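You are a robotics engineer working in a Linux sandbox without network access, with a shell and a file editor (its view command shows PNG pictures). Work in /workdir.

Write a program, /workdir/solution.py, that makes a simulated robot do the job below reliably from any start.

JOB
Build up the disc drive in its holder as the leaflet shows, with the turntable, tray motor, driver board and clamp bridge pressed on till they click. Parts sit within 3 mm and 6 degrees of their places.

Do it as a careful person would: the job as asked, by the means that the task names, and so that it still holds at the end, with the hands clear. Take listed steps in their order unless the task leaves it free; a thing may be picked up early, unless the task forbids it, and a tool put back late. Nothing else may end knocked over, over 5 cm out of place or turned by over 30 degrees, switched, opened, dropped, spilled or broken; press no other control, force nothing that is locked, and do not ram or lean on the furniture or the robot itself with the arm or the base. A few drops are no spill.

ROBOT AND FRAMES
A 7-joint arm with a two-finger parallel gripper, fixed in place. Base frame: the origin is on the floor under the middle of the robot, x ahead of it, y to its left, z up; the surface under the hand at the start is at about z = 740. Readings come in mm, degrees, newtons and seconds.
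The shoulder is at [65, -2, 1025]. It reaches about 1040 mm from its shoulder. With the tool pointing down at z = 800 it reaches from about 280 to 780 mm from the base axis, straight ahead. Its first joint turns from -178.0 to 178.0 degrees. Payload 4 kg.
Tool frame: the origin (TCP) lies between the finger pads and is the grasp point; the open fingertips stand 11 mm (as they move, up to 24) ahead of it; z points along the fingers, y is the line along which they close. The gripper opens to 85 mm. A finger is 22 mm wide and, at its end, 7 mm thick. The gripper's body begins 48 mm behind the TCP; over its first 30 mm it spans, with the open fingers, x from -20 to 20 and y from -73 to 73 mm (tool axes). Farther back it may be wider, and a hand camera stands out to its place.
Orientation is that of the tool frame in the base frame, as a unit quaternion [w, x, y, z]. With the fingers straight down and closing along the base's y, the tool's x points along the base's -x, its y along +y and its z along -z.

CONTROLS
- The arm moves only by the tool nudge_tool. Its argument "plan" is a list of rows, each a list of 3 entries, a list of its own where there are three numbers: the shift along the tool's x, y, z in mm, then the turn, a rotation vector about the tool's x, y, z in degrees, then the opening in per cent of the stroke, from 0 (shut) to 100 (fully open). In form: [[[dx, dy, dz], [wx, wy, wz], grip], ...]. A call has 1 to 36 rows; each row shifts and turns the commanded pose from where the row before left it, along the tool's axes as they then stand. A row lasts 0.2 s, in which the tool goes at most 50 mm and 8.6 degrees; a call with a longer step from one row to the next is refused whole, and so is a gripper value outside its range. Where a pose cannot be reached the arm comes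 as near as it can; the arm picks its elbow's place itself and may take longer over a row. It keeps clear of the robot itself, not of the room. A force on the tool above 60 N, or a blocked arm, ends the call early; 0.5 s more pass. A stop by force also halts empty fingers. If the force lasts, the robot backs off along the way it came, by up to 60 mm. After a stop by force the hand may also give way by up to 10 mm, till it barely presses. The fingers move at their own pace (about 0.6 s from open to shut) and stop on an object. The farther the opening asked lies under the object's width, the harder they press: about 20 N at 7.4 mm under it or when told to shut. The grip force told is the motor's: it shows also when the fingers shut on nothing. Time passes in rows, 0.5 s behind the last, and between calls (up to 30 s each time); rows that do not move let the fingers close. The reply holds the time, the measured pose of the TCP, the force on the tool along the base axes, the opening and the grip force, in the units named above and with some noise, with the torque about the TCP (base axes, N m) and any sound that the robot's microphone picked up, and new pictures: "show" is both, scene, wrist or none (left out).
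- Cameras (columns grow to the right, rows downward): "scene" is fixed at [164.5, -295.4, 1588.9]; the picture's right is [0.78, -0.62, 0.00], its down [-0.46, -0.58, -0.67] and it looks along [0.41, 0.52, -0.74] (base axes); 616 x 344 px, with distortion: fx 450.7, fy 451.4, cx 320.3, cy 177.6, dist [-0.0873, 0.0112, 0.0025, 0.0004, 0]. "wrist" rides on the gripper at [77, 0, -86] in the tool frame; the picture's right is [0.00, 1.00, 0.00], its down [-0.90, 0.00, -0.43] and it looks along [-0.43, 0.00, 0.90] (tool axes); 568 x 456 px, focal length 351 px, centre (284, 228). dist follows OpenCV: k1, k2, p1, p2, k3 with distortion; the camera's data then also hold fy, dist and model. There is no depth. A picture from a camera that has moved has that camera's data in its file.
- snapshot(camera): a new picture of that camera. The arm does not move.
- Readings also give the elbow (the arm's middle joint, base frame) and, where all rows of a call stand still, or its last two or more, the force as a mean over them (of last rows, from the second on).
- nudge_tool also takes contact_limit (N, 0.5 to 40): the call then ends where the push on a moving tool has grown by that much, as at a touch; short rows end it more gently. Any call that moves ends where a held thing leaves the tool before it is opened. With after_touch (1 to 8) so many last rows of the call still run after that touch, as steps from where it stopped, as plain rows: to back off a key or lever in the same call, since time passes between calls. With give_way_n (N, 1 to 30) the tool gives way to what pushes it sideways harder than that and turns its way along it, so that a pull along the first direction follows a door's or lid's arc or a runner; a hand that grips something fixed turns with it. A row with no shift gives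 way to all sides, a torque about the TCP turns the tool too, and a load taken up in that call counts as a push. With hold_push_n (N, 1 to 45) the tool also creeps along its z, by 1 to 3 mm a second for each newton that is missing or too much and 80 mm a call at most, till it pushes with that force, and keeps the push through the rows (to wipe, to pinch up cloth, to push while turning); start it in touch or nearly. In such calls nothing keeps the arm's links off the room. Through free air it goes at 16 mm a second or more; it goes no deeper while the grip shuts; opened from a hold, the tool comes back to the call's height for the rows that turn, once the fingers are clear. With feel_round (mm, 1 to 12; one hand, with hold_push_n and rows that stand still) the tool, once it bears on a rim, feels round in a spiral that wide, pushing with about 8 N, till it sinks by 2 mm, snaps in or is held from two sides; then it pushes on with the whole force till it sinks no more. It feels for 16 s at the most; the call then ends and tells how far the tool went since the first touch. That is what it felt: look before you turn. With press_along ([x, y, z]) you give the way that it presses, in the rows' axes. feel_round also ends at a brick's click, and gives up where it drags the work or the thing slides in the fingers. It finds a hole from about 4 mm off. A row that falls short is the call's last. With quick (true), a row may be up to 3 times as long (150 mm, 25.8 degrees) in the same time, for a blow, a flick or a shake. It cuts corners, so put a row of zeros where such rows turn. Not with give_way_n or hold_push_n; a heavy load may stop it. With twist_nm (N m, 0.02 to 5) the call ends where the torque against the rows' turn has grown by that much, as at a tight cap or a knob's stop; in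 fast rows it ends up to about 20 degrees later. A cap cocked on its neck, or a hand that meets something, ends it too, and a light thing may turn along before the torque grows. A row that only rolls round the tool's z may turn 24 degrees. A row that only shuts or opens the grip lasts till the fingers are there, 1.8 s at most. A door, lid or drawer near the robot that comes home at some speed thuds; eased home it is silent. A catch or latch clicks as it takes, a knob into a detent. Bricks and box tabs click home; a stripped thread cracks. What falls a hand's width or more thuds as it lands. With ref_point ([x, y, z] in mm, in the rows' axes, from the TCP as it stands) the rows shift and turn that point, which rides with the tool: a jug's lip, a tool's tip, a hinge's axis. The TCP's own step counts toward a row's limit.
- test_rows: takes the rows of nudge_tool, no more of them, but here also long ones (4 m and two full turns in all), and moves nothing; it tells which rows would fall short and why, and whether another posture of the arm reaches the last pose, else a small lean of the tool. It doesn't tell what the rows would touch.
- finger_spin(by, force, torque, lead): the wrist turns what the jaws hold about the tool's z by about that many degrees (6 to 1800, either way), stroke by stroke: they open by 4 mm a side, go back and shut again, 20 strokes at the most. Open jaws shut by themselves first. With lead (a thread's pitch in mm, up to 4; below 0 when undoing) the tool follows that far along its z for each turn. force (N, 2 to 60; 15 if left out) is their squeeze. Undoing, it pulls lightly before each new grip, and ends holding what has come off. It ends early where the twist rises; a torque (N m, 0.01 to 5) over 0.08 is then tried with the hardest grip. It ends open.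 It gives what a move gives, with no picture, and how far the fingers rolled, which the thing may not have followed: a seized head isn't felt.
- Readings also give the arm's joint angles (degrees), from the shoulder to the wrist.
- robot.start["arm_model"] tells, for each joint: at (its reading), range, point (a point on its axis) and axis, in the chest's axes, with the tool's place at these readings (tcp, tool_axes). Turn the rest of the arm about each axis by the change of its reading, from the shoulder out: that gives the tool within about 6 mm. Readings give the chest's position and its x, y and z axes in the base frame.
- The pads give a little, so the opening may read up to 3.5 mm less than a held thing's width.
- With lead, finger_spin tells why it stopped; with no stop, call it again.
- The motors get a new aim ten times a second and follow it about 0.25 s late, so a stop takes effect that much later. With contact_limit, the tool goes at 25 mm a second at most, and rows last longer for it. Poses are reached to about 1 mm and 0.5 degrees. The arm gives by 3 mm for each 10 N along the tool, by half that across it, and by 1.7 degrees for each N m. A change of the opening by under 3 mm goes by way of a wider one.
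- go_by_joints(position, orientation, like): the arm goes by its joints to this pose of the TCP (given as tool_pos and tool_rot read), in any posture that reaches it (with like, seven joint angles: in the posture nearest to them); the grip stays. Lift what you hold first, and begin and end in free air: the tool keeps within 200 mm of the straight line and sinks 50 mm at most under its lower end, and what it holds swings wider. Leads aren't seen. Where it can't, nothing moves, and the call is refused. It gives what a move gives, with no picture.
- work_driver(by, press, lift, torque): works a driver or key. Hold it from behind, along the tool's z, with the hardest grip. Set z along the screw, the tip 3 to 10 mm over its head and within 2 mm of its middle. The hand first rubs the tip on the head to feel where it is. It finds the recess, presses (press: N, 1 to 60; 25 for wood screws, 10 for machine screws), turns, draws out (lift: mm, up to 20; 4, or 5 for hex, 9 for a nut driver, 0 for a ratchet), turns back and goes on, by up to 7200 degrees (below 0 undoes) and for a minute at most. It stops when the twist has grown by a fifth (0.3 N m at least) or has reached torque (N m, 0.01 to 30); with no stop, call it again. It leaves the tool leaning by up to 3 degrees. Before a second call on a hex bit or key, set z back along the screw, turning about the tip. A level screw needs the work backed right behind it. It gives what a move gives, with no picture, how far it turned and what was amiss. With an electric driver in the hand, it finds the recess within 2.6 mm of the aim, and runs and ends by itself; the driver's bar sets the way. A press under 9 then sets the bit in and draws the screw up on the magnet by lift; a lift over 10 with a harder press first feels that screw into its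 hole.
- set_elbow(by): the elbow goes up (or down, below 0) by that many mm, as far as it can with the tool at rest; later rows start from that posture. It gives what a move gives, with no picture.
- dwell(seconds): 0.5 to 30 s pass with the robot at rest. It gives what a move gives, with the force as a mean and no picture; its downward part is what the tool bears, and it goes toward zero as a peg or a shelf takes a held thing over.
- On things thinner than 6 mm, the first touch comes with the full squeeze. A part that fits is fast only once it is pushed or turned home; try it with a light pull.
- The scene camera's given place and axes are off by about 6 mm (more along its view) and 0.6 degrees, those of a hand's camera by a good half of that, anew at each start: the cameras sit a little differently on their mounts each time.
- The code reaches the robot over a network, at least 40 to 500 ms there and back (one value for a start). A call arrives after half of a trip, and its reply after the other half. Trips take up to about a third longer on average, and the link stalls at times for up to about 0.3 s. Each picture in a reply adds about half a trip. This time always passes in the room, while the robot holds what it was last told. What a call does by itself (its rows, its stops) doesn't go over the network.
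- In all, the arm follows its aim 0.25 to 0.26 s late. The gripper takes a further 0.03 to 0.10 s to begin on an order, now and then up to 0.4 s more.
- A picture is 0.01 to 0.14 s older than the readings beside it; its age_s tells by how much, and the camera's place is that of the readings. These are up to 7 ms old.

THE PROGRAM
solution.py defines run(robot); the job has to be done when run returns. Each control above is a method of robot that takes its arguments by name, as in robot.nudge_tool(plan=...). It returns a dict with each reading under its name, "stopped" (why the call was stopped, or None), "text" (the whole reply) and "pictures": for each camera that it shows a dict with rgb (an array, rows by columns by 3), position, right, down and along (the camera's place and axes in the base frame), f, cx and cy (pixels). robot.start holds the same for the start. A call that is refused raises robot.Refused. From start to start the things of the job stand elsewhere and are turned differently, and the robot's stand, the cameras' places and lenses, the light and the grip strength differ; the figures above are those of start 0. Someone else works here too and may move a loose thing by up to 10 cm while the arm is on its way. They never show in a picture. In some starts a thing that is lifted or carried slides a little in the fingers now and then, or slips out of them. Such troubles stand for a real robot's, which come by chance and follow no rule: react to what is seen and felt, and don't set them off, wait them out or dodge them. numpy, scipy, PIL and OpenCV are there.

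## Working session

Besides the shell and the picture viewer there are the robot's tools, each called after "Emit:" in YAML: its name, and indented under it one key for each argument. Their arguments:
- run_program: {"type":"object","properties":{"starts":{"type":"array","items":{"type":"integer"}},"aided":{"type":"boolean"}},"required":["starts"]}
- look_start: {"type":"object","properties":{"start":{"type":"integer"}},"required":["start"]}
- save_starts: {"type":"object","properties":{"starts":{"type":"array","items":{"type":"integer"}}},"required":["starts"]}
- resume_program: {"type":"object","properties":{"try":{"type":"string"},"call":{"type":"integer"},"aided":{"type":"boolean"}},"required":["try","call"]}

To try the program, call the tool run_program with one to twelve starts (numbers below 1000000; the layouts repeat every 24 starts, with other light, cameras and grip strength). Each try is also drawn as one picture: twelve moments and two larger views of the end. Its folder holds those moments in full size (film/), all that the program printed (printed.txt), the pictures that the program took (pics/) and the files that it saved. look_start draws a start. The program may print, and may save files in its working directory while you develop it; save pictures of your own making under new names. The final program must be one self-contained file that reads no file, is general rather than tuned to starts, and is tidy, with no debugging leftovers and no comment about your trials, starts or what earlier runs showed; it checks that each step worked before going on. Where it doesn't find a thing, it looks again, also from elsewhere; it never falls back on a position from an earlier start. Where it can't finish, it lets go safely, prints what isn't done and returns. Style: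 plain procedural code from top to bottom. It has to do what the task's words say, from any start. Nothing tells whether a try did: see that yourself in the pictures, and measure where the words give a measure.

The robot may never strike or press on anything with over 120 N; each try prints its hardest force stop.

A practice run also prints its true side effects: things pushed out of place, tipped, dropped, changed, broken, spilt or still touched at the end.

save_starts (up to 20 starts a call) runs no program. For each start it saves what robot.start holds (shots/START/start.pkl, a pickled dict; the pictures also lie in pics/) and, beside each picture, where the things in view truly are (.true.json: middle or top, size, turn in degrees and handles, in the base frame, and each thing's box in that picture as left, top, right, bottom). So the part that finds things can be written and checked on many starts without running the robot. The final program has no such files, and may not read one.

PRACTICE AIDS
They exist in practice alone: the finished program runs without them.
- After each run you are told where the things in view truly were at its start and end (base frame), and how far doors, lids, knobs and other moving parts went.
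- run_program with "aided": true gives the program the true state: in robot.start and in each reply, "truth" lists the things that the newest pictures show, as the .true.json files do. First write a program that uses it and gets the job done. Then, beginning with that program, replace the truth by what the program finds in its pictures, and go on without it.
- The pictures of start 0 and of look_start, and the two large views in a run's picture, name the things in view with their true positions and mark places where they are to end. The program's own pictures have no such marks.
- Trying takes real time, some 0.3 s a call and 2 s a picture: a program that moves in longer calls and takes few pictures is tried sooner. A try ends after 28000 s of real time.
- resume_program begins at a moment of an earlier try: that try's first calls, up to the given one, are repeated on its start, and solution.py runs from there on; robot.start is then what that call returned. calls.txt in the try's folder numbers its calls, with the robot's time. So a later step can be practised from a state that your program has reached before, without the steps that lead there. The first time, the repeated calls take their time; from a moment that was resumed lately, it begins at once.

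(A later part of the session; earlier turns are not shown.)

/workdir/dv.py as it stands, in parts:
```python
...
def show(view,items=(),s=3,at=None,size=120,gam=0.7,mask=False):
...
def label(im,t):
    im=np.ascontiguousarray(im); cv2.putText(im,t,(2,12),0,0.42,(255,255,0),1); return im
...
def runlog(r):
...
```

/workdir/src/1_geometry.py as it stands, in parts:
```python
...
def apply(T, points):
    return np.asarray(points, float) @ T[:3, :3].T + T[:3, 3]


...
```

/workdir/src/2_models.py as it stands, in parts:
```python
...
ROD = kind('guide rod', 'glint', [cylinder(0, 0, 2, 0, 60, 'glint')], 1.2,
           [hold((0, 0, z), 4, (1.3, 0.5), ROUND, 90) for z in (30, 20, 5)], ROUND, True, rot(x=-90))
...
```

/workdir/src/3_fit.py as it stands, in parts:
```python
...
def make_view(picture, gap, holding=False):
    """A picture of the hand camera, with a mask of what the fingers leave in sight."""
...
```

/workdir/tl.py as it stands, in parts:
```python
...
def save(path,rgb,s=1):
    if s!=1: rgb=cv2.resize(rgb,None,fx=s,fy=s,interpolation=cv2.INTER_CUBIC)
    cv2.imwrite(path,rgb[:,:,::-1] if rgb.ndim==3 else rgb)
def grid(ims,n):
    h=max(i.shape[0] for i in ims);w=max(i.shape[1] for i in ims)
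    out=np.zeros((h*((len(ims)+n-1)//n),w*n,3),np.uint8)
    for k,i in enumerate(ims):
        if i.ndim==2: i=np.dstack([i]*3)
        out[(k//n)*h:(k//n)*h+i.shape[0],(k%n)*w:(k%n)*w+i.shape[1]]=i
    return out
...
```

```bash
cd /workdir; cat src/8_job.py; cat dbg.py; cat ed.py; cat dv.py; cat sm.sh; cat t9.py; cat t6.py
```

```text
# ---------------------------------------------------------------- handling the parts

def holds_part(grip):
    return max(grip.width - 5, 1.5) < state.reading['finger_gap'] < grip.width + 5


def check_held(grip):
    if not holds_part(grip):
        raise Mishap('the %s is not between the fingers' % grip.kind.name)


def let_go(spare=RELEASE_SPARE):
    """Opens the fingers a little and draws them up."""
    move(gap=state.reading['finger_gap'] + 2 * spare, rest=4)
    move(shifted(state.tool, UP * 30), shift=8, rest=1, picture=True)


def pick(part, grip):
    """Grips a part, if it still lies as it was seen, and lifts it."""
    T = grip.start
    back = unit(UP - T[:3, 1] * T[2, 1])
    travel(shifted(T, back * 26), gap=grip.width + 2 * grip.spare, rest=2, picture=True)
    seen = agreement(part.kind, part.T, [take_view()], state.covers)
    say('before grip', seen)
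    keep('before', kind=part.kind.name, T=part.T)
    if seen < 0.2 * part.score and not any(norm(middle_of(part) - point) < 2 for point in state.doubted):
        state.doubted.append(middle_of(part))
        raise Mishap('the %s is no longer where it was seen' % part.kind.name)
    state.failed_grips.append(T)
    move(shifted(T, back * 16), shift=10)
    settle(shifted(T, back * 16))
    move(shifted(T, -back * 2 * (part.kind is ROD)), shift=4, contact_limit=3)
    say('down', state.tool[:3, 3] - T[:3, 3])
    if (state.tool[:3, 3] - T[:3, 3]) @ back > 2.2:
        move(shifted(state.tool, back * 25), shift=8)
        raise Mishap('the fingers met something on the way down')
    move(gap=0, rest=4)
    say('shut', state.reading['finger_gap'], state.reading['force'])
    check_held(grip)
    grip.in_hand[:3, 3] += [1, 0, 1] * apply(inv(state.tool), T[:3, 3])
    move(shifted(state.tool, UP * 36), shift=6, rest=1, picture=True)
    look_in_hand(grip)
    state.failed_grips.pop()


def fit_in_hand(grip, T, view, slack):
    """A held part fitted to a view: it may only shift in the pads' plane and turn about the closing line."""
    if grip.kind is ROD:
        T = fit_rod(T, [view], [(*state.tool[:3, 0] / 2, 0, 0, 0)])
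    slacks = (0.7, 0.3, slack, 0.3 + abs(grip.roll), 3 * slack, 0.5)
    T = fit(grip.kind.model, T, [view], (4, 3, 2, 1.5), slacks, state.tool @ pose(grip.at))
    return edge_support(grip.kind.model, T, view)[0], T


def look_in_hand(grip):
    """Measures how a part sits in the fingers, also if it has slid or turned there."""
    check_held(grip)
    view, T, pad = take_view(True), state.tool @ grip.in_hand, state.tool @ pose(grip.at)
    keep('hand', grip=grip.in_hand, kind=grip.kind.name)
    support, best = fit_in_hand(grip, T, view, 0.1)
    say('   first', support)
    for x, z, turn in product((-6, -3, 0, 3, 6), (-2, 0, 2), (-10, 0, 10)) if support < 0.55 else ():
        other, fitted = fit_in_hand(grip, pad @ pose((x, 0, z), rot(y=turn)) @ inv(pad) @ T, view, 0.5)
        other -= 0.1 + 0.01 * abs(z) + 0.004 * abs(turn)
        if other > support:
            support, best = other, fitted
    say('in hand', state.reading['finger_gap'], support, (inv(pad) @ best @ inv(T) @ pad)[:3, 3], rotvec((inv(pad) @ best @ inv(T) @ pad)[:3, :3]))
    grip.in_hand = inv(state.tool) @ best


def set_down(grip):
    """Sets the held part down outside the drive and lets go."""
    T = grip.end @ inv(grip.in_hand)
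    travel(shifted(T, UP * 25), rest=1)
    check_held(grip)
    move(shifted(T, -UP * 4), shift=3, contact_limit=3)
    say('aside', state.tool[:3, 3] - T[:3, 3])
    let_go(6)


def clicked():
    """Whether the last sound was that of a catch taking."""
    return state.sounds[-1:] == ['snap']


def insert(step, grip):
    """Lowers the held part into its seat, feeling for the way in; says whether it got there."""
    T = grip.end @ inv(grip.in_hand)
    move(shifted(T, UP * (step.entry + 2)), shift=5)
    settle(shifted(T, UP * (step.entry + 2)))
    state.sounds.append('start')
    move(shifted(T, -UP * 3), shift=3, contact_limit=4)
    say('lowered', state.tool[:3, 3] - T[:3, 3], state.reading['force'])
    for force, options in ((6, {}), (8, {'feel_round': 3})):
        check_held(grip)
        if clicked() or state.tool[2, 3] - T[2, 3] < (2.5 if step.clicks else 1.2):
            break
        press(force, 2, **options)
        say('pushed', force, state.tool[:3, 3] - T[:3, 3], state.reading['force'])
    if norm(state.reading['force']) > 7:
        press(3, 2)
    return clicked() or state.tool[2, 3] - T[2, 3] < max(2.5, step.entry / 3)


def build_in(step, grip):
    """Carries the held part to its seat and puts it in; after a miss it looks again and tries anew."""
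    for _ in range(3):
        travel(shifted(grip.end @ inv(grip.in_hand), UP * (step.entry + 12)), rest=1, picture=True)
        look_in_hand(grip)
        if insert(step, grip):
            return let_go()
        move(shifted(state.tool, UP * (step.entry + 6)), shift=4)
    raise Mishap('the %s would not go in' % step.kind.name)


def press_home(step):
    """Presses on a part with the shut fingertips, harder each time, until it clicks."""
    top = apply(seat_of(step), UP * step.kind.model.corners[:, 2].max())
    turns = [tool_turn(heading(state.frame.T[:3, 0]) + psi, pitch) for psi in (0, 180, 90, 270) for pitch in (0, 8, 16)]
    obstacles = widened(state.ground.heights)
    T = min((pose(top + UP - R[:, 2] * fingertip(0), R) for R in turns),
            key=lambda T: stance_cost(T, obstacles, 0, 0, np.inf) + 5 * norm(T[:2, 2]))
    travel(shifted(T, UP * 20), gap=0, rest=3)
    move(shifted(T, UP * 6), shift=5)
    settle(shifted(T, UP * 6))
    state.sounds.append('start')
    for force in (5, 10, 20):
        if not clicked():
            move(shifted(T, -UP * 18), shift=2, contact_limit=force)
            say('pressed', force, state.tool[:3, 3] - T[:3, 3])
    move(shifted(T, UP * 30), shift=6, rest=1)


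def check_seated(step):
    """Looks at the part just let go from two sides, and raises a mishap unless it lies in its seat."""
    thing, seat = step.kind, seat_of(step)
    middle, views = apply(seat, thing.model.middle), [take_view()]
    keep('released', kind=thing.name, T=seat)
    psi = split_turn(state.tool)[0]
    poses = [camera_at(middle, 170, psi + side, pitch) for pitch in (8, 20, -8) for side in (70, -70)]
    views.append(view_from(min(poses, key=lambda T: (not reachable(T), abs(last_joint(T)) > 100))))
    keep('seat', kind=thing.name, T=seat)
    T = fit(thing.model, seat, views, (5, 4, 3, 2, 1.5), (2, 2, 2, 1, 1, 2), covers=state.covers)
    support = np.mean([edge_support(thing.model, T, view, state.covers)[0] for view in views])
    say('seated', support, agreement(thing, T, views, state.covers), (apply(T, thing.model.middle) - middle) @ state.frame.T[:3, :3], rotvec(T[:3, :3] @ seat[:3, :3].T))
    if support < 0.3 or not is_in_seat(step, T):
        raise Mishap('the %s is not seen in its seat' % thing.name)


def is_in_seat(step, T):
    """Whether a part in this pose sits well within what the job allows."""
    seat, middle = seat_of(step), step.kind.model.middle
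    return any(norm(apply(A, middle) - apply(seat, middle)) < 2.5 and is_near(A @ pose(R=rot(z=turn)), seat, np.inf, 5)
               for A in both_ways(step.kind, T) for turn in (range(0, 360, 2) if step.kind.turns is ROUND else step.kind.turns))


def recover(part, grip):
    """After a mishap: puts down whatever is still held. Gives the point near which the part should be."""
    if grip and state.gap == 0 and holds_part(grip):
        spot = end_aside(grip.kind, grip.width, inv(grip.in_hand), widened(state.ground.heights))[1]
        grip.end = part.T if spot is None or grip.kind is DRIVER_BOARD else spot
        set_down(grip)
        return apply(grip.end, grip.kind.model.middle)
    point = np.r_[apply(state.tool, UP * fingertip(state.gap))[:2], state.table_z + 8]
    let_go()
    return point


def install(step):
    """Does one step of the leaflet, and goes at it anew after a mishap."""
    hint, state.failed_grips, state.doubted = None, [], []
    for _ in range(9):
        part = grip = None
        try:
            raise_elbow()
            part = locate(step.kind, hint)
            if not step.clicks and is_in_seat(step, part.T):
                return
            grip = choose_grip(part, seat_of(step))
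            if grip is None:
                raise Trouble('the %s cannot be reached' % step.kind.name)
            say(step.kind.name, part.score, middle_of(part), 'tilt', tilt_of(part.kind, part.T), 'cost', grip.cost, grip.to_seat, grip.width, grip.spare, grip.roll, split_turn(grip.start), split_turn(grip.end @ inv(grip.in_hand)))
            pick(part, grip)
            if not grip.to_seat:
                set_down(grip)
                hint = state.free_spot
                continue
            build_in(step, grip)
            check_seated(step)
            if step.clicks and not clicked():
                press_home(step)
                if not clicked():
                    raise Mishap('the %s did not click' % step.kind.name)
            return
        except Mishap as mishap:
            say('MISHAP', mishap)
            print('Trying again:', mishap)
            hint = recover(part, grip)
    raise Trouble('the %s could not be put in' % step.kind.name)


def secure_catches(done):
    """Presses once more on the parts that have clicked in before and can still be got at."""
    covered = any(step.kind is BRIDGE for step in done)
    for step in done[:-1]:
        if step.clicks and not (covered and step.kind is TURNTABLE):
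            press_home(step)


def begin(robot):
    state.robot, state.gap, state.table_z = robot, STROKE, 740.0
    state.sounds, state.placed, state.offsets, state.leaflet = [], [], [], []
    note(robot.start)
    map_table()
    say('frame', state.frame.T[:3, 3], heading(state.frame.T[:3, 0]), len(state.boards), 'spot', state.free_spot)


def run(robot):
    try:
        begin(robot)
        for step in STEPS[len(state.placed):]:
            state.sounds = []
            install(step)
            state.placed.append(Record(kind=step.kind, T=seat_of(step)))
            state.covers.append(state.placed[-1])
            add_to_ground(state.placed[-1])
            if state.sounds.count('snap') - state.sounds.count('pop') < step.clicks:
                secure_catches(STEPS[:len(state.placed)])
        print('The drive is built up.')
    except (Trouble, Mishap, robot.Refused) as trouble:
        say('TROUBLE', trouble)
        print('Stopped, because %s. Not built in: %s.'
              % (trouble, ', '.join(step.kind.name for step in STEPS[len(state.placed):]) or 'nothing'))
    move(shifted(at_travel_height(state.tool), UP * 0))
    view_from(camera_over(state.frame.T[:3, 3], 230))




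import pickle, time, os, traceback, glob
np.set_printoptions(precision=2, suppress=True, linewidth=200)
LOG = []
OUT = open('say.txt', 'w')
CALLS = [0]
def _f(v):
    if isinstance(v, (float, np.floating)): return '%.2f' % v
    if isinstance(v, tuple): return '(' + ' '.join(map(_f, v)) + ')'
    return str(v)
def say(*a):
    print('%d:%.0f/%.0f' % (CALLS[0], state.reading['time'], time.process_time()), *map(_f, a), file=OUT, flush=True)
def keep(tag, **more):
    r = state.reading
    d = {k: v for k, v in r.items() if k != 'pictures'}
    if 'wrist' in (r.get('pictures') or {}):
        d['cam'] = dict(r['pictures']['wrist']); d['cam']['rgb'] = np.asarray(d['cam']['rgb'], np.uint8)
    if LOG and LOG[-1]['time'] == d['time'] and LOG[-1]['tag'] == 'view': LOG.pop()
    d.update(tag=tag, tool=state.tool, call=CALLS[0], **pickle.loads(pickle.dumps(more))); LOG.append(d)
_view_from = view_from
def view_from(T):
    v = _view_from(T); keep('view'); return v
_note = note
_KNOWN = ('time', 'tool_', 'force', 'moment', 'finger_', 'joint', 'elbow', 'chest', 'truth', 'mean force', 'stops so far')
def note(reading):
    _note(reading); CALLS[0] += 1
    odd = [l[:90] for l in reading['text'].split('\n') if l and not l.startswith(_KNOWN) and 'as much as was asked' not in l and not ('out of reach' in l and l.endswith('row 1'))]
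    if odd: say('   >>', *odd)
_KINDS = {k.name: k for k in [s.kind for s in STEPS] + [FRAME, GREY_BOARD, DARK_BOARD, LEAFLET]}
class _P(pickle.Pickler):
    def persistent_id(self, o):
        if isinstance(o, Record) and hasattr(o, 'holds'): return ('kind', o.name)
        if isinstance(o, Record) and hasattr(o, 'focal'):
            return ('view', dict(given=o.given, focal=o.focal, centre=o.centre, clear=np.packbits(o.clear), image=np.uint8(o.image + 0.5)))
        if o is state.robot or o is state.reading: return ('none', None)
class _U(pickle.Unpickler):
    def persistent_load(self, p):
        if p[0] == 'kind': return _KINDS[p[1]]
        if p[0] == 'view':
            v = Record(**p[1], shades=None, maps={}); v.image = np.float32(v.image); v.clear = np.unpackbits(v.clear).reshape(v.image.shape[:2])
            v.edges = (edge_field(v.image) * v.clear).astype(np.complex64); return v
def checkpoint():
    d = dict(vars(state)); d['ground'] = np.float32(state.ground.heights); d['calls'] = CALLS[0]
    _P(open('ck_%d.pkl' % CALLS[0], 'wb')).dump(d); say('---- checkpoint', len(state.placed))
_install = install
def install(step):
    checkpoint(); return _install(step)
_begin = begin
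def begin(robot):
    if robot.start['time'] < 1:
        CALLS[0] = -1
        return _begin(robot)
    d = _U(open(open('/workdir/resume.txt').read().strip(), 'rb')).load(); vars(state).update(d)
    state.robot = robot; state.sounds = []; _note(robot.start); CALLS[0] = d['calls']
    state.ground = make_grid(TABLE_LOW - 100, TABLE_HIGH + 150, 1.0); state.ground.heights = np.float64(d['ground']); add_to_ground(state.frame)
_ONLY = open('/workdir/only.txt').read().split() if os.path.exists('/workdir/only.txt') else []
_ALL = STEPS
if _ONLY: STEPS = [STEPS[int(i)] for i in _ONLY]
_run = run
def run(robot):
    try:
        _run(robot)
    except Exception:
        traceback.print_exc(file=OUT); print(traceback.format_exc()[-300:])
    OUT.flush()
    pickle.dump((LOG, dict(mount=state.mount, offset=state.offset, table_z=state.table_z, shade=state.table_shade, frame=state.frame.T, leaflet=[l.T for l in state.leaflet],
                           boards=[(b.kind.name, b.T) for b in state.boards])), open('log.pkl', 'wb'))
def edit(p,*pairs):
    p='/workdir/'+p; s=open(p).read()
    for a,b in zip(pairs[::2],pairs[1::2]):
        assert a in s,(p,a[:60])
        s=s.replace(a,b)
    open(p,'w').write(s)
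def redef(p,name,text):
    """replaces the top-level def `name` (with decorators kept) by text"""
    import re
    p='/workdir/'+p; s=open(p).read()
    i=s.index('def '+name+'('); m=re.search(r'\n\n\n(?=\S)|\n*\Z',s[i:])
    open(p,'w').write(s[:i]+text.strip('\n')+s[i+m.start():] if text.strip() else s[:i]+s[i+m.end():])
"""dev helpers: loads src/*.py into this namespace"""
import glob,pickle,json,time,sys,os
from tl import grid,save
for _f in sorted(glob.glob('/workdir/src/[0-9]*.py')): exec(compile(open(_f).read(),_f,'exec'))
np.set_printoptions(precision=2,suppress=True,linewidth=160)
def reset(h=None):
    state.offset=np.zeros(3); state.mount=np.eye(4) if h is None else pose(h[:3],rot(*h[3:])); state.hand_margin=12; state.leaflet=[]
def mount6(): return np.r_[state.mount[:3,3],rotvec(state.mount[:3,:3])]
def desc(T): return '(%.2f %.2f %.2f yaw %.1f tilt %.1f)'%(*T[:3,3],heading(T[:3,0]),angle_between(T[:3,2],UP))
def show(view,items=(),s=3,at=None,size=120,gam=0.7,mask=False):
    im=(255*(view.image/255.)**gam).astype(np.uint8)
    if mask: im[view.clear==0,0]=160
    im=cv2.resize(im,None,fx=s,fy=s,interpolation=cv2.INTER_CUBIC)
    for k,(m,T) in enumerate(items):
        for u in visible_edges(m,T,view)[1]: cv2.circle(im,tuple(np.round((u+0.5)*s-0.5).astype(int)),1 if s>2.5 else 0,[(255,0,255),(0,255,0),(255,255,0)][k%3] if len(items)<4 else (255,0,255),-1)
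    if at is not None:
        c=(project(view,at)+0.5)*s
        im=cv2.getRectSubPix(im,(int(size*s)//2*2+1,int(size*s)//2*2+1),(float(round(c[0])),float(round(c[1]))))
    return im
SETS=[0,1,2,4,5,8,9,11,12,13,15,16,18]
def data(s): return pickle.load(open(glob.glob(f'/workdir/runs/01[01]_start{s}/log.pkl')[0],'rb'))
KINDS={s.kind.name:s.kind for s in STEPS}
def frame_truth(TR): return np.array([t for t in TR if t['name']=='drive frame'][0]['centre'][:2]+[748.])
def setup(s):
    L,TR=data(s); reset(); state.offset,state.mount,F=pickle.load(open('/workdir/v/cal.pkl','rb'))[s]; state.hand_margin=4
    return L,TR,F
def V_(r): return make_view(r['cam'],r['finger_gap'])
def label(im,t):
    im=np.ascontiguousarray(im); cv2.putText(im,t,(2,12),0,0.42,(255,255,0),1); return im
def perr(K,A,B):
    d=norm(apply(A,K.model.middle)-apply(B,K.model.middle))
    a=angle_between(A[:3,2],B[:3,2]); a=min(a,180-a) if K.reversible else a
    if K.turns is not ROUND: b=abs(wrap(heading(A[:3,0])-heading(B[:3,0]))); a=max(a,min(b,180-b) if len(K.turns)==2 else b)
    return d,a
def scene(s):
    L,TR,F=setup(s); state.table_z=F[2,3]-8
    V=[V_(r) for r in L[1:13]]; state.table_shade=table_shade(V)
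    f=f'/workdir/v/fix{s}.pkl'
    if not os.path.exists(f): pickle.dump([find_fixture(K,V,(280,-350),(1000,680),[Record(T=F)]).T for K in(GREY_BOARD,DARK_BOARD)]+[find_leaflet(V,(280,-350),(1050,680))[0].T],open(f,'wb'))
    fx=[Record(kind=K,T=T) for K,T in zip((FRAME,GREY_BOARD,DARK_BOARD,LEAFLET),[F]+pickle.load(open(f,'rb')))]
    state.ground=make_grid((170,-460),(1130,810),1.0); state.ground.heights=np.full(state.ground.xy.shape[:2],state.table_z)
    for t in fx: add_to_ground(t)
    state.leaflet=fx[3:]; state.boards=fx[1:3]; state.placed=[]; state.frame=fx[0]; state.covers=fx[:2]; state.fixtures=fx
    return L,TR,F,V
def runlog(r):
    L,S=pickle.load(open(glob.glob(f'/workdir/runs/{r}/log.pkl')[0],'rb'))
    state.offset,state.mount,state.table_z,state.table_shade=S['offset'],S['mount'],S['table_z'],S['shade']; state.hand_margin=4
    state.frame=Record(kind=FRAME,T=S['frame']); state.boards=[Record(kind=GREY_BOARD if 'grey' in n else DARK_BOARD,T=T) for n,T in S['boards']]
    state.ground=make_grid((170,-460),(1130,810),1.0); state.ground.heights=np.full(state.ground.xy.shape[:2],state.table_z)
    for t in [state.frame]+state.boards: add_to_ground(t)
    state.leaflet=[Record(kind=LEAFLET,T=T) for T in S.get('leaflet',[])]; [add_to_ground(t) for t in state.leaflet]; state.covers=[state.frame]+state.boards[:1]; state.placed=[]
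    return L
#!/bin/bash
# compact summary of runs: only what is out of the ordinary
for r in "$@"; do for d in runs/${r}*; do echo "== $d"; python - $d/say.txt <<'P'
import sys,re
cur=''
for l in open(sys.argv[1]):
    l=re.sub(r' +',' ',l.rstrip()); w=l.split(' ')
    if 'stops so far' in l and 'stopped' not in l: continue
    if ' cost ' in l:
        m=re.match(r'(\d+):\S+ (\D+) ([\d.]+) (\[.*?\]) tilt ([\d.]+) cost ([\d.]+) (\w+) (\S+) (\d) (\S+)',l); cur=m[2].split()[-1]
        if float(m[6])>5 or m[7]=='False' or float(m[3])<0.42: print(' ',m[1],m[2],'s'+m[3],'t'+m[5],'c'+m[6],'seat' if m[7]=='True' else 'ASIDE','roll',m[10])
    elif re.search('MISHAP|TROUBLE|Error|File |pop|thud|stopped in|pressed|NOTE',l) and 'contact' not in l: print(' ',cur,l[:130])
print(' ',l[:60])
P
done; done
# t9.py RUN:call[,call..] ... [size]  crops of logged pictures with the believed pose
from dv import *
ims=[]; size=int(sys.argv[-1]) if sys.argv[-1].isdigit() else 130
for a in sys.argv[1:]:
    if ':' not in a: continue
    r,cs=a.split(':'); L=runlog(r)
    for c in map(int,cs.split(',')):
        e=[e for e in L if e['call']==c and 'cam' in e][-1]; v=make_view(e['cam'],e['finger_gap'],e['tag']=='hand')
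        if 'kind' in e:
            K=KINDS[e['kind']]; T=e['tool']@e['grip'] if e['tag']=='hand' else e['T']
            im=show(v,[(K.model,T)],s=300/size,at=apply(T,K.model.middle),size=size)
        else: im=cv2.resize(show(v,s=1),(374,301))
        ims.append(label(im,'%s %d %s'%(r[-2:],c,e['tag'])))
save('v/a.png',grid(ims,4))
from dv import *
RES=pickle.load(open('v/seed.pkl','rb'))
_uh=unknown_heights
def unknown_heights(part,views):
    H=_uh(part,views)
    for p in gone:
        m=cv2.dilate(np.uint8(from_above(p.kind.model,p.T,state.ground)[0]>0),np.ones((15,15)))>0; H[m]=state.ground.heights[m]
    return H
import dv; dv.unknown_heights=unknown_heights
for s in map(int,sys.argv[1:]):
    L,TR,F,V=scene(s); state.survey=V; state.free_spot=find_free_spot(); state.failed_grips=[]; used=set(); gone=[]; o=[]; t=time.time()
    for st in STEPS:
        K=st.kind
        c=[r for r in RES[s] if r[1]==K.name and r[0] not in used]
        if c:
            i,n,T,*_=c[0]; used.add(i)
            part=Record(kind=K,T=T,views=[V_(L[i]),V_(L[i+1])])
            if L[i]['tag']['tilt']==0 and K not in(BRIDGE,DECK) and tilt_of(K,T)<8: part.T=levelled(K,T)
            if K is ROD: part.T=best_of(K,[turned(K,T,R) for R in attitudes(K,levelled(K,T))],part.views,4,3).T
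            g=choose_grip(part,F@st.seat); gone.append(part)
            if g is None: o.append(K.name+' NONE')
            elif g.cost>4.5 or not g.to_seat: o.append('%s t%.0f %s c%.1f w%.0f/%d r%d lean %.0f>%.0f%s'%(K.name,tilt_of(K,part.T),'seat' if g.to_seat else 'ASIDE',g.cost,g.width,g.spare,g.roll,norm(split_turn(g.start)[1]),norm(split_turn(g.end@inv(g.in_hand))[1]),'' if g.to_seat else ' res %.0f'%tilt_of(K,g.end)))
        add_to_ground(Record(kind=K,T=F@st.seat))
    print(s,state.free_spot[:2],' | '.join(o),'%.0fs'%(time.time()-t),flush=True)
```

View /workdir/start0/pics/000_scene.png

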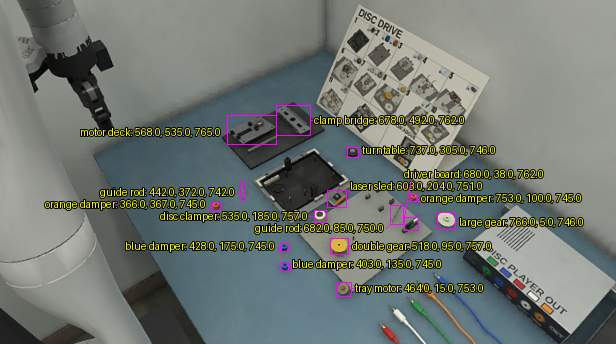

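```bash
cd /workdir; ls runs | tail -30; ls runs/018_start0; ./sm.sh 018; cut -c1-170 runs/018_start0/say.txt | grep -v '>>' | head -120
```

```text
009_start12
009_start8
010_start12
011_start0
011_start1
011_start11
011_start13
011_start15
011_start16
011_start18
011_start2
011_start4
011_start5
011_start8
011_start9
012_start12
013_start12
014_start12
014_start17
015_start10
015_start12
015_start17
015_start6
016_start6
017_start6
018_start0
018_start1
018_start12
018_start17
019_start17
calls.txt
ck_116.pkl
ck_136.pkl
ck_158.pkl
ck_193.pkl
ck_213.pkl
ck_230.pkl
ck_29.pkl
ck_336.pkl
ck_354.pkl
ck_371.pkl
ck_392.pkl
ck_48.pkl
ck_66.pkl
ck_82.pkl
ck_99.pkl
film
film.png
log.pkl
pics
printed.txt
say.txt
solution.py
== runs/018_start0
  161 laser sled s0.49 t13.87 c9.75 ASIDE roll -5
  gear 236:659/222 >> stops so far: 1, the hardest at 65 N stopped in row 4: the force on the tool passed its limit at 65 N (the readings
  gear 236:659/222 MISHAP the arm was stopped on its way
  gear 242:674/226 >> stops so far: 2, the hardest at 65 N stopped in row 6: the force on the tool passed its limit at 60 N (the readings
  gear 242:674/226 MISHAP the arm was stopped on its way
  gear 248:688/229 >> stops so far: 3, the hardest at 65 N stopped in row 7: the force on the tool passed its limit at 60 N (the readings
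  gear 248:688/229 MISHAP the arm was stopped on its way
  gear 275:740/233 >> stops so far: 4, the hardest at 65 N stopped in row 6: the arm was blocked (hand on something outside); the command
  gear 275:740/233 MISHAP the arm was stopped on its way
  305 tray motor s0.43 t26.22 c0.35 ASIDE roll 0
  414:1079/342 >> stops so far: 4, the hardest at 65 N
== runs/018_start1
  damper 111:261/49 >> the tool went since the first touch: [-3.1, 1.4, -8.0] stopped in row 10: it sank and bears again, or is held from t
  damper 119:277/50 >> the tool went since the first touch: [-0.3, 1.6, -8.1] stopped in row 10: it sank and bears again, or is held from t
  damper 127:290/50 >> the tool went since the first touch: [-1.5, -1.6, -7.3] stopped in row 10: it sank and bears again, or is held from 
  damper 128:292/50 MISHAP the orange damper would not go in
  136 orange damper s0.48 t0.00 c365.36 ASIDE roll 0
  damper 137:338/71 MISHAP the orange damper is no longer where it was seen
  170 orange damper s0.43 t0.00 c350.03 ASIDE roll 0
  damper 171:448/111 MISHAP the orange damper is no longer where it was seen
  180 orange damper s0.43 t0.00 c339.75 ASIDE roll 0
  damper 181:495/137 MISHAP the orange damper is no longer where it was seen
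  187 orange damper s0.48 t0.00 c358.75 ASIDE roll 0
  damper 188:532/158 MISHAP the orange damper is no longer where it was seen
  220 orange damper s0.42 t0.00 c345.27 ASIDE roll 0
  damper 221:641/196 MISHAP the orange damper is no longer where it was seen
  261 orange damper s0.41 t0.00 c343.52 ASIDE roll 0
  damper 264:782/249 >> stops so far: 1 stopped in row 2: the arm was blocked (hand on something outside); the commanded pose is now the me
  damper 268:787/249 MISHAP the fingers met something on the way down
  273 orange damper s0.47 t0.00 c368.29 ASIDE roll 0
  damper 274:819/268 MISHAP the orange damper is no longer where it was seen
  312 orange damper s0.39 t0.00 c331.45 ASIDE roll 0
  damper 313:939/304 MISHAP the orange damper is no longer where it was seen
  damper 315:943/304 TROUBLE the orange damper could not be put in
  317:947/304 >> stops so far: 1
== runs/018_start12
  damper 71:190/33 >> the tool went since the first touch: [0.6, -1.4, 0.0] stopped in row 10: it sank and bears again, or is held from two
  damper 114:280/42 >> the tool went since the first touch: [-0.6, -0.4, -17.7] stopped in row 10: it sank and bears again, or is held from
  rod 147:367/70 MISHAP the guide rod is not between the fingers
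  153 guide rod s1.01 t0.00 c7.19 ASIDE roll 0
  rod 160:401/82 MISHAP the guide rod is not between the fingers
  166 guide rod s1.00 t0.00 c11.65 ASIDE roll 0
  rod 172:435/94 MISHAP the guide rod is not between the fingers
  177 guide rod s0.87 t0.00 c28.82 ASIDE roll 0
  rod 184:473/108 MISHAP the guide rod is not between the fingers
  190 guide rod s0.82 t0.00 c36.35 seat roll 0
  rod 195:510/121 MISHAP the guide rod is not between the fingers
  201 guide rod s0.77 t0.00 c33.56 ASIDE roll 0
  rod 208:548/136 MISHAP the guide rod is not between the fingers
  214 guide rod s0.72 t0.00 c35.38 ASIDE roll 0
  rod 221:586/150 MISHAP the guide rod is not between the fingers
  227 guide rod s0.71 t0.00 c39.15 ASIDE roll 0
  rod 234:620/162 MISHAP the fingers met something on the way down
  239 guide rod s0.73 t0.00 c44.75 seat roll 0
  rod 240:648/178 MISHAP the guide rod is no longer where it was seen
  rod 242:652/178 TROUBLE the guide rod could not be put in
  242:652/178 TROUBLE the guide rod could not be put in
== runs/018_start17
  deck 109:285/79 MISHAP the motor deck is no longer where it was seen
  rod 149:388/100 >> the tool went since the first touch: [-2.1, 1.2, -5.0] stopped in row 10: it sank and bears again, or is held from 
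  rod 152:394/100 MISHAP the guide rod is not seen in its seat
  182 guide rod s0.31 t0.00 c3.15 seat roll 0
  rod 196:542/161 >> the tool went since the first touch: [-2.4, 8.4, -6.8] stopped in row 10: it sank and bears again, or is held from 
  rod 244:709/240 >> stops so far: 1, the hardest at 78 N stopped in row 13: the force on the tool passed its limit at 78 N (the reading
  rod 244:709/240 MISHAP the arm was stopped on its way
  rod 293:827/284 TROUBLE no guide rod was found
  295:845/284 >> stops so far: 1, the hardest at 78 N
29:73/26 frame [569.38 300.03 748.  ] -89.90 2 spot [358. 268. 740.]
29:73/26 ---- checkpoint 0
32:95/29 blue damper 0.73 [427.78 174.66 745.46] tilt 0.00 cost 1.91 True 14.60 6 0 (20.00 [-2.74  7.52  0.  ]) (0.10 [-0.04  8.04  0.  ])
33:98/29 before grip 0.48
36:102/29 down [ 0.93  0.32 -0.5 ]
37:103/29 shut 14.70 [-0.2, -0.6, -0.3]
38:105/29    first 0.69
38:105/29 in hand 14.70 0.69 [ 0.    0.18 -0.  ] [ 0.02 -0.06 -0.01]
39:108/29    first 0.68
39:108/29 in hand 14.70 0.68 [-0.08  0.15 -0.01] [ 0.02 -0.06 -0.01]
44:114/29 lowered [-0.71  0.39 16.69] [-0.1, -0.2, 0.3]
45:116/29 pushed 6 [-0.31  0.49 -0.61] [-2.9, -0.9, 5.2]
48:123/30 seated 0.70 0.53 [0.12 0.56 0.28] [-0.16  0.6   0.  ]
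48:123/30 ---- checkpoint 1
51:131/32 blue damper 0.73 [401.88 134.63 745.46] tilt 0.00 cost 1.90 True 14.60 6 0 (20.00 [-2.74  7.52  0.  ]) (0.10 [-0.04  8.04  0.  ])
52:134/32 before grip 0.59
57:139/32 down [ 0.33  0.45 -0.1 ]
58:141/32 shut 14.90 [0.1, 0.6, 0.4]
59:143/32    first 0.66
59:143/32 in hand 14.90 0.66 [-0.2   0.   -0.01] [ 0.   -0.04 -0.  ]
60:146/33    first 0.66
60:146/33 in hand 14.70 0.66 [ 0.18 -0.07 -0.  ] [ 0.02 -0.02 -0.01]
63:150/33 lowered [ 0.3  -0.1   0.14] [0.9, -0.2, 0.7]
66:157/33 seated 0.65 0.52 [0.69 0.63 0.17] [-0.02  0.59 -0.  ]
66:157/33 ---- checkpoint 2
69:165/37 orange damper 0.79 [365.56 367.18 745.46] tilt 0.00 cost 3.07 True 14.60 6 0 (50.01 [ 0. -0.  0.]) (60.10 [-0.03  0.04  0.  ])
70:170/37 before grip 0.42
73:173/37 down [ 0.14 -0.38 -0.39]
74:175/37 shut 14.50 [0.3, -1.0, -0.4]
75:177/37    first 0.69
75:177/37 in hand 14.50 0.69 [-0.56 -0.01 -0.  ] [ 0.01 -0.06  0.  ]
76:179/37    first 0.72
76:179/37 in hand 14.50 0.72 [ 0.01 -0.22  0.  ] [-0.02 -0.1   0.  ]
79:184/37 lowered [-0.41 -0.1   0.81] [0.5, 0.1, 0.4]
82:190/38 seated 0.65 0.51 [-1.13  0.12  2.18] [ 0.08  0.16 -0.  ]
82:190/38 ---- checkpoint 3
86:200/41 orange damper 0.66 [752.08  99.21 745.46] tilt 0.00 cost 1.44 True 14.60 6 0 (-19.99 [-0. -0.  0.]) (-49.90 [-0.03  0.04  0.  ])
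87:204/42 before grip 0.36
89:207/42 down [ 0.42 -0.41  1.01]
90:208/42 shut 14.90 [-0.3, 0.1, 0.2]
91:210/42    first 0.69
91:210/42 in hand 14.90 0.69 [-0.72  0.11 -0.01] [ 0.01 -0.05 -0.01]
92:213/42    first 0.70
92:213/42 in hand 14.90 0.70 [0.1  0.18 0.  ] [-0.02 -0.05 -0.01]
96:219/42 lowered [-0.22  0.5  -0.72] [-1.0, -0.4, 0.5]
99:226/42 seated 0.72 0.54 [ 0.03 -0.45  0.62] [-0.22  0.99  0.  ]
99:226/42 ---- checkpoint 4
102:243/70 motor deck 0.66 [567.52 534.37 764.57] tilt 12.54 cost 2.98 True 26 6 0 (89.99 [12.46 -0.2   0.  ]) (-89.89 [-25.03  -0.01   0.  ])
103:262/71 before grip 0.61
107:267/71 down [ 0.45 -0.43 -0.72]
108:268/71 shut 25.60 [0.1, 1.1, 1.1]
109:270/71    first 0.75
109:270/71 in hand 25.60 0.75 [ 0.36 -0.43  0.04] [0.23 0.5  0.45]
110:276/71    first 0.71
110:276/71 in hand 25.60 0.71 [0.16 0.52 0.01] [-0.5   0.17 -0.25]
113:280/71 lowered [0.1  0.02 0.56] [-0.9, 0.2, 0.3]
116:287/71 seated 0.80 0.69 [ 0.19 -0.4   0.47] [-0.23  0.17  0.06]
116:287/72 ---- checkpoint 5
119:300/81 guide rod 0.95 [441.37 371.93 741.9 ] tilt 0.00 cost 0.10 True 4 6 0 (65.00 [ 0. -0.  0.]) (0.10 [-0.    0.04  0.  ])
120:305/81 before grip 0.70
125:311/81 down [-0.67 -0.43 -0.34]
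126:313/81 shut 4.10 [-1.2, 0.2, 0.0]
127:315/81    first 0.63
127:315/81 in hand 4.10 0.63 [-0.36 -0.22  0.01] [-0.   -0.02  0.15]
128:318/81    first 0.59
128:318/81 in hand 4.10 0.59 [ 2.03 -0.03 -0.  ] [-0.    0.01 -0.22]
133:324/81 lowered [ 0.5  -0.06 -0.66] [1.4, 0.7, 1.2]
136:330/82 seated 0.51 0.09 [ 0.35  0.01 -2.42] [ 0.   -0.06  1.68]
136:330/82 ---- checkpoint 6
140:365/112 guide rod 0.69 [680.97  84.85 749.9 ] tilt 0.00 cost 0.08 True 4 6 0 (21.50 [ 0. -0.  0.]) (0.10 [-0.    0.04  0.  ])
141:371/112 before grip 0.36
146:376/112 down [ 0.23  0.05 -0.53]
147:378/112 shut 4.10 [0.8, 1.6, 1.9]
148:380/112    first 0.72
148:380/112 in hand 4.10 0.72 [ 0.71  0.21 -0.  ] [ 0.   -0.    0.24]
149:382/113    first 0.62
149:382/113 in hand 4.10 0.62 [-0.43 -0.19 -0.  ] [-0.    0.01 -0.02]
153:387/113 lowered [0.46 0.66 4.82] [-0.8, 0.1, 0.9]
154:389/113 pushed 6 [-0.04  0.36  2.32] [-3.3, -2.2, 5.7]
155:406/113 pushed 8 [ 1.46  0.76 -3.88] [-2.0, 0.3, 6.3]
158:413/113 seated 0.73 0.13 [-0.52  0.01 -0.05] [-0.    0.09 -0.47]
158:413/113 ---- checkpoint 7
161:441/166 laser sled 0.49 [602.27 204.09 751.04] tilt 13.87 cost 9.75 False 45.80 6 -5 (95.85 [56.74  9.21 -0.  ]) (122.45 [37.97 24.14 -0.  ])
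162:475/166 before grip 0.33
166:480/166 down [ 0.19  0.13 -0.45]
167:481/166 shut 46.40 [-0.4, 0.3, -1.5]
168:483/166    first 0.64
168:483/166 in hand 46.40 0.64 [-0.51 -0.27 -0.02] [-0.05  0.17 -0.  ]
170:489/166 aside [ 0.28  0.83 -0.37]
176:503/174 laser sled 0.54 [358.01 268.86 747.46] tilt 0.00 cost 0.67 True 21.60 6 0 (35.16 [-0. -0.  0.]) (90.10 [-0.03  0.04  0.  ])
177:512/174 before grip 0.48
182:518/174 down [-0.18  0.8   0.02]
183:519/174 shut 21.90 [-0.6, -0.1, -0.7]
184:521/175    first 0.56
184:521/175 in hand 21.90 0.56 [-0.19 -0.01  0.01] [-0.04  0.08  0.39]
185:524/175    first 0.51
185:524/176 in hand 21.90 0.51 [-0.03 -0.2   0.01] [-0.    0.06 -0.33]
190:531/176 lowered [ 1.07 -0.64  0.72] [0.4, 0.4, 0.6]
193:537/176 seated 0.67 0.47 [-0.17  0.78  0.87] [ 1.03 -0.12  0.04]
193:537/176 ---- checkpoint 8
197:547/181 turntable 0.80 [736.41 305.02 745.85] tilt 0.00 cost 0.89 True 29.20 6 0 (20.00 [ 2.74 -7.52  0.  ]) (30.10 [ 3.98 -6.88  0.  ])
198:551/181 before grip 0.49
203:556/181 down [-0.8   0.25 -0.35]
204:558/181 shut 30.20 [0.7, -0.4, -0.4]
205:560/181    first 0.62
205:560/181 in hand 30.20 0.62 [-0.77  0.15 -0.04] [ 0.01 -0.02  0.01]
206:562/181    first 0.58
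206:562/181 in hand 30.20 0.58 [ 0.15 -0.09 -0.02] [ 0.   -0.08  0.  ]
210:568/181 lowered [-0.26 -0.03 -1.13] [0.8, 0.3, -0.7]
213:574/182 seated 0.79 0.49 [-0.48  0.57  0.96] [ 0.62 -0.26  0.  ]
213:574/182 ---- checkpoint 9
216:592/193 large gear 0.80 [764.81   5.16 745.91] tilt 0.00 cost 0.40 True 13.60 6 0 (-0.00 [-0. -0.  0.]) (30.10 [-0.03  0.04  0.  ])
217:596/193 before grip 0.54
222:601/193 down [0.2  0.14 0.24]
223:602/193 shut 14.10 [0.7, -0.1, 0.3]
224:604/193    first 0.56
224:604/193 in hand 14.10 0.56 [-0.12  0.03 -0.  ] [ 0.03  0.05 -0.  ]
225:608/193    first 0.58
225:608/193 in hand 14.10 0.58 [ 0.03 -0.15 -0.01] [-0.02 -0.    0.  ]
227:611/193 lowered [-0.18  0.35 -0.14] [0.0, 0.5, -0.2]
```

```bash
cd /workdir; grep -E '^(9[0-9]|1[012][0-9]):' runs/018_start1/say.txt | cut -c1-200 | head -50; echo; grep -E '^(13[0-9]|14[0-9]):' runs/018_start12/say.txt | cut -c1-200;  grep -E '^(1[34][0-9]|15[0-3]):' runs/018_start17/say.txt | cut -c1-200
```

```text
91:212/38 seated 0.62 0.47 [-0.18 -0.51  0.01] [-0.23  0.05  0.  ]
91:212/38 ---- checkpoint 3
92:215/38    >> out of reach, approached as far as the arm can: row 1
95:228/47 orange damper 0.69 [883.62  -4.64 745.46] tilt 0.00 cost 4.05 True 14.60 6 0 (0.00 [  0. -25.   0.]) (-49.95 [-19.12 -16.04   0.  ])
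96:232/47 before grip 0.45
101:238/47 down [ 0.89 -1.36  0.17]
102:240/47 shut 14.30 [0.3, -0.9, -0.1]
103:242/47    first 0.52
103:242/48 in hand 14.30 0.52 [-3.73  0.16  1.79] [ -0.   -11.1   -0.02]
104:246/48    first 0.55
104:246/49 in hand 14.30 0.55 [-0.07 -0.1  -0.01] [0.01 0.01 0.04]
109:253/49 lowered [ 1.42 -0.27 16.53] [-1.1, 0.6, 0.9]
110:256/49 pushed 6 [ 2.02  0.33 16.23] [-1.2, -0.8, 5.7]
111:261/49    >> the tool went since the first touch: [-3.1, 1.4, -8.0] stopped in row 10: it sank and bears again, or is held from two sides; the commanded pose is now the measured one
111:261/49 pushed 8 [-0.98  1.83  8.33] [0.0, -0.3, 1.0]
113:265/49    first 0.55
113:265/50 in hand 14.30 0.55 [ 0.21 -0.1  -0.  ] [0.02 0.02 0.06]
117:271/50 lowered [-1.71 -0.74 16.35] [0.7, -0.3, -0.2]
118:273/50 pushed 6 [-0.71 -1.14 15.95] [-1.2, -0.7, 5.8]
119:277/50    >> the tool went since the first touch: [-0.3, 1.6, -8.1] stopped in row 10: it sank and bears again, or is held from two sides; the commanded pose is now the measured one
119:277/50 pushed 8 [-0.71  0.76  7.95] [-0.7, 0.2, 1.2]
121:280/50    first 0.62
121:280/50 in hand 14.30 0.62 [ 0.19 -0.02 -0.  ] [0.03 0.01 0.06]
125:285/50 lowered [ 0.49  0.46 21.45] [-1.7, 1.0, 1.2]
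126:288/50 pushed 6 [ 0.59  0.66 21.25] [-4.1, 0.7, 5.2]
127:290/50    >> the tool went since the first touch: [-1.5, -1.6, -7.3] stopped in row 10: it sank and bears again, or is held from two sides; the commanded pose is now the measured one
127:290/50 pushed 8 [-0.91 -0.94 13.75] [0.1, 0.4, 0.8]
128:292/50 MISHAP the orange damper would not go in

134:330/58 lowered [-1.41  0.8   0.13] [0.4, 0.3, 2.8]
137:337/58 seated 0.82 0.72 [-1.12 -0.89  0.3 ] [0.08 0.13 0.14]
137:337/58 ---- checkpoint 5
140:353/70 guide rod 0.85 [ 732.7  -185.98  743.65] tilt 1.51 cost 2.31 True 4 6 0 (11.68 [-11.11   4.24   0.  ]) (0.07 [-0.01  8.03  0.  ])
141:359/70 before grip 0.59
146:365/70 down [-0.04  0.29 -0.1 ]
147:367/70 shut 0.10 [-0.5, 0.3, 2.4]
147:367/70 MISHAP the guide rod is not between the fingers
130:326/85 lowered [-0.01 -0.82  0.59] [0.8, 0.0, -0.2]
133:332/86 seated 0.72 0.64 [ 0.95 -0.32  0.5 ] [-0.09  0.1  -0.14]
133:332/86 ---- checkpoint 5
134:334/86    >> out of reach, approached as far as the arm can: row 1
137:349/97 guide rod 0.83 [402.74 -23.24 741.9 ] tilt 0.00 cost 0.18 True 4 6 0 (-67.50 [-0. -0.  0.]) (0.01 [-0.    0.04  0.  ])
138:355/98 before grip 0.60
142:360/98 down [ 0.16 -0.76 -0.34]
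143:362/98 shut 4.20 [0.0, 0.5, 0.6]
144:364/98    first 0.54
144:364/100 in hand 4.20 0.54 [-1.42  0.01  0.  ] [-0.    0.02  0.13]
145:369/100    first 0.60
145:369/100 in hand 4.20 0.60 [-1.12  0.    0.  ] [ 0.   -0.    0.03]
147:372/100 lowered [ 0.53 -0.01  4.65] [-0.1, -0.4, 0.6]
148:374/100 pushed 6 [1.13 0.39 4.45] [-0.9, -0.1, 5.0]
149:388/100    >> the tool went since the first touch: [-2.1, 1.2, -5.0] stopped in row 10: it sank and bears again, or is held from two sides; the commanded pose is now the measured one
149:388/100 pushed 8 [-1.07  1.49 -1.05] [0.0, -0.1, 0.5]
152:394/100 seated 0.40 0.02 [ 0.17  0.01 -3.48] [-0.    0.14  0.76]
152:394/100 MISHAP the guide rod is not seen in its seat
```

```bash
cd /workdir; cut -c1-170 runs/018_start0/say.txt | grep -v '>> stops' | tail -62
```

```text
312:832/261    first 0.56
312:832/261 in hand 24.00 0.56 [-0.19  0.11  0.01] [-0.08 -0.06  0.03]
314:837/261 aside [-0.42  0.14  0.51]
319:845/269 tray motor 0.44 [358.31 269.04 749.55] tilt 0.00 cost 2.29 True 23.80 6 0 (39.99 [ 10.28 -12.26   0.  ]) (50.10 [ 12.25 -10.22   0.  ])
320:855/269 before grip 0.40
325:860/269 down [-0.92 -1.33  0.09]
326:862/269 shut 24.30 [0.5, 0.5, 0.5]
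327:864/269    first 0.61
327:864/269 in hand 24.30 0.61 [ 0.27 -0.04  0.02] [ 0.06 -0.01  0.05]
328:866/269    first 0.62
328:866/269 in hand 24.30 0.62 [ 0.32 -0.04  0.01] [ 0.05 -0.09  0.03]
333:872/269    >> heard: snap stops so far: 4, the hardest at 65 N
333:872/269 lowered [-0.28 -0.18 -0.1 ] [0.8, 0.9, 0.3]
336:878/270 seated 0.64 0.46 [ 0.04 -0.39 -0.96] [ 0.23  0.38 -0.  ]
336:878/270 ---- checkpoint 11
337:880/270    >> out of reach, approached as far as the arm can: row 1 stops so far: 4, the hardest at 65 N
340:889/273 double gear 0.79 [517.59  94.86 757.55] tilt 0.00 cost 0.47 True 34 6 0 (50.00 [-0. -0.  0.]) (90.10 [-0.03  0.04  0.  ])
341:893/273 before grip 0.60
344:896/273 down [-0.29  0.04  0.17]
345:898/273 shut 33.70 [0.0, 0.1, -0.4]
346:900/273    first 0.61
346:900/273 in hand 33.70 0.61 [-0.74 -0.1  -0.01] [0.04 0.02 0.  ]
347:902/273    first 0.61
347:902/273 in hand 33.70 0.61 [ 0.12 -0.01  0.01] [0.04 0.06 0.  ]
351:908/273 lowered [ 0.11 -0.5  -0.45] [1.2, -1.0, 1.3]
354:914/273 seated 0.75 0.63 [-0.92 -0.38  1.29] [ 0.89  0.46 -0.01]
354:914/273 ---- checkpoint 12
357:935/297 driver board 0.60 [679.38  37.51 761.99] tilt 0.00 cost 0.29 True 36 6 0 (89.77 [ 0. -0.  0.]) (90.10 [-0.03  0.04  0.  ])
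358:947/297 before grip 0.43
362:951/297 down [0.11 0.09 0.44]
363:952/297 shut 36.20 [0.7, 0.0, -0.5]
364:954/297    first 0.71
364:954/297 in hand 36.20 0.71 [-0.87 -0.16  0.  ] [ 0.09 -0.17  0.05]
365:957/297    first 0.61
365:957/297 in hand 36.20 0.61 [0.47 0.01 0.02] [-0.05  0.03 -0.18]
368:961/297    >> heard: snap stops so far: 4, the hardest at 65 N
368:961/297 lowered [ 0.04 -0.39 -0.25] [-0.7, 1.6, -0.5]
371:968/297 seated 0.81 0.63 [ 0.31  0.22 -0.79] [ 0.1   0.15 -0.2 ]
371:968/297 ---- checkpoint 13
374:982/315 clamp bridge 0.53 [677.34 491.65 763.66] tilt 5.25 cost 3.11 True 34 6 0 (89.75 [30.2   0.61 -0.  ]) (90.09 [24.97  0.08 -0.  ])
375:993/315 before grip 0.25
380:999/315 down [ 0.42  0.1  -0.92]
381:1000/315 shut 34.00 [0.0, 1.1, -0.5]
382:1002/315    first 0.58
382:1002/315 in hand 34.00 0.58 [-0.43 -0.12  0.  ] [ 0.01 -0.13 -0.11]
383:1005/315    first 0.58
383:1005/315 in hand 34.00 0.58 [-0.16 -0.02  0.01] [-0.17 -0.23  0.14]
388:1010/315 lowered [ 0.48 -0.43  4.31] [0.0, -0.2, 0.2]
389:1013/315    >> heard: snap stops so far: 4, the hardest at 65 N
389:1013/315 pushed 6 [ 0.28 -0.43  0.91] [-0.4, -1.2, 4.1]
392:1020/316 seated 0.69 0.34 [ 0.14 -0.33  0.79] [ 0.5  -0.18 -0.09]
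392:1020/316 ---- checkpoint 14
395:1039/341 disc clamper 0.61 [534.26 184.84 757.55] tilt 0.00 cost 0.68 True 26 6 0 (20.00 [ 0. -0.  0.]) (0.10 [-0.03  0.04  0.  ])
396:1052/341 before grip 0.47
401:1058/341 down [-0.66 -0.84 -0.01]
402:1059/341 shut 26.20 [0.6, 0.0, 0.2]
403:1061/341    first 0.59
403:1061/341 in hand 26.20 0.59 [ 0.67 -0.07 -0.02] [-0.16 -0.09 -0.  ]
404:1063/341    first 0.71
404:1063/341 in hand 26.20 0.71 [-0.17  0.03 -0.02] [-0.17  0.18 -0.  ]
409:1069/341 lowered [-0.47 -0.1  -0.07] [-0.5, -0.6, 2.1]
412:1075/342 seated 0.69 0.45 [0.17 0.66 0.93] [-0.49  0.2   0.  ]
```

```bash
cd /workdir; export OMP_NUM_THREADS=1 OPENBLAS_NUM_THREADS=1; cat > t19.py <<'E'
from dv import *
import glob
ims=[]
for r in sorted(glob.glob('runs/01[2-9]*')):
    r=r[5:]
    try: L=runlog(r)
    except Exception as e: continue
    for e in L:
        if e.get('kind')=='guide rod' and e['tag'] in('released','seat'):
            v=make_view(e['cam'],e['finger_gap']); T=e['T']
            im=show(v,[],s=1.6,at=apply(T,ROD.model.middle),size=190)
            ims.append(label(im,'%s %d %s'%(r,e['call'],e['tag'])))
print(len(ims)); save('v/a.png',grid(ims[:20],5))
E
python t19.py
```

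```text
20
```

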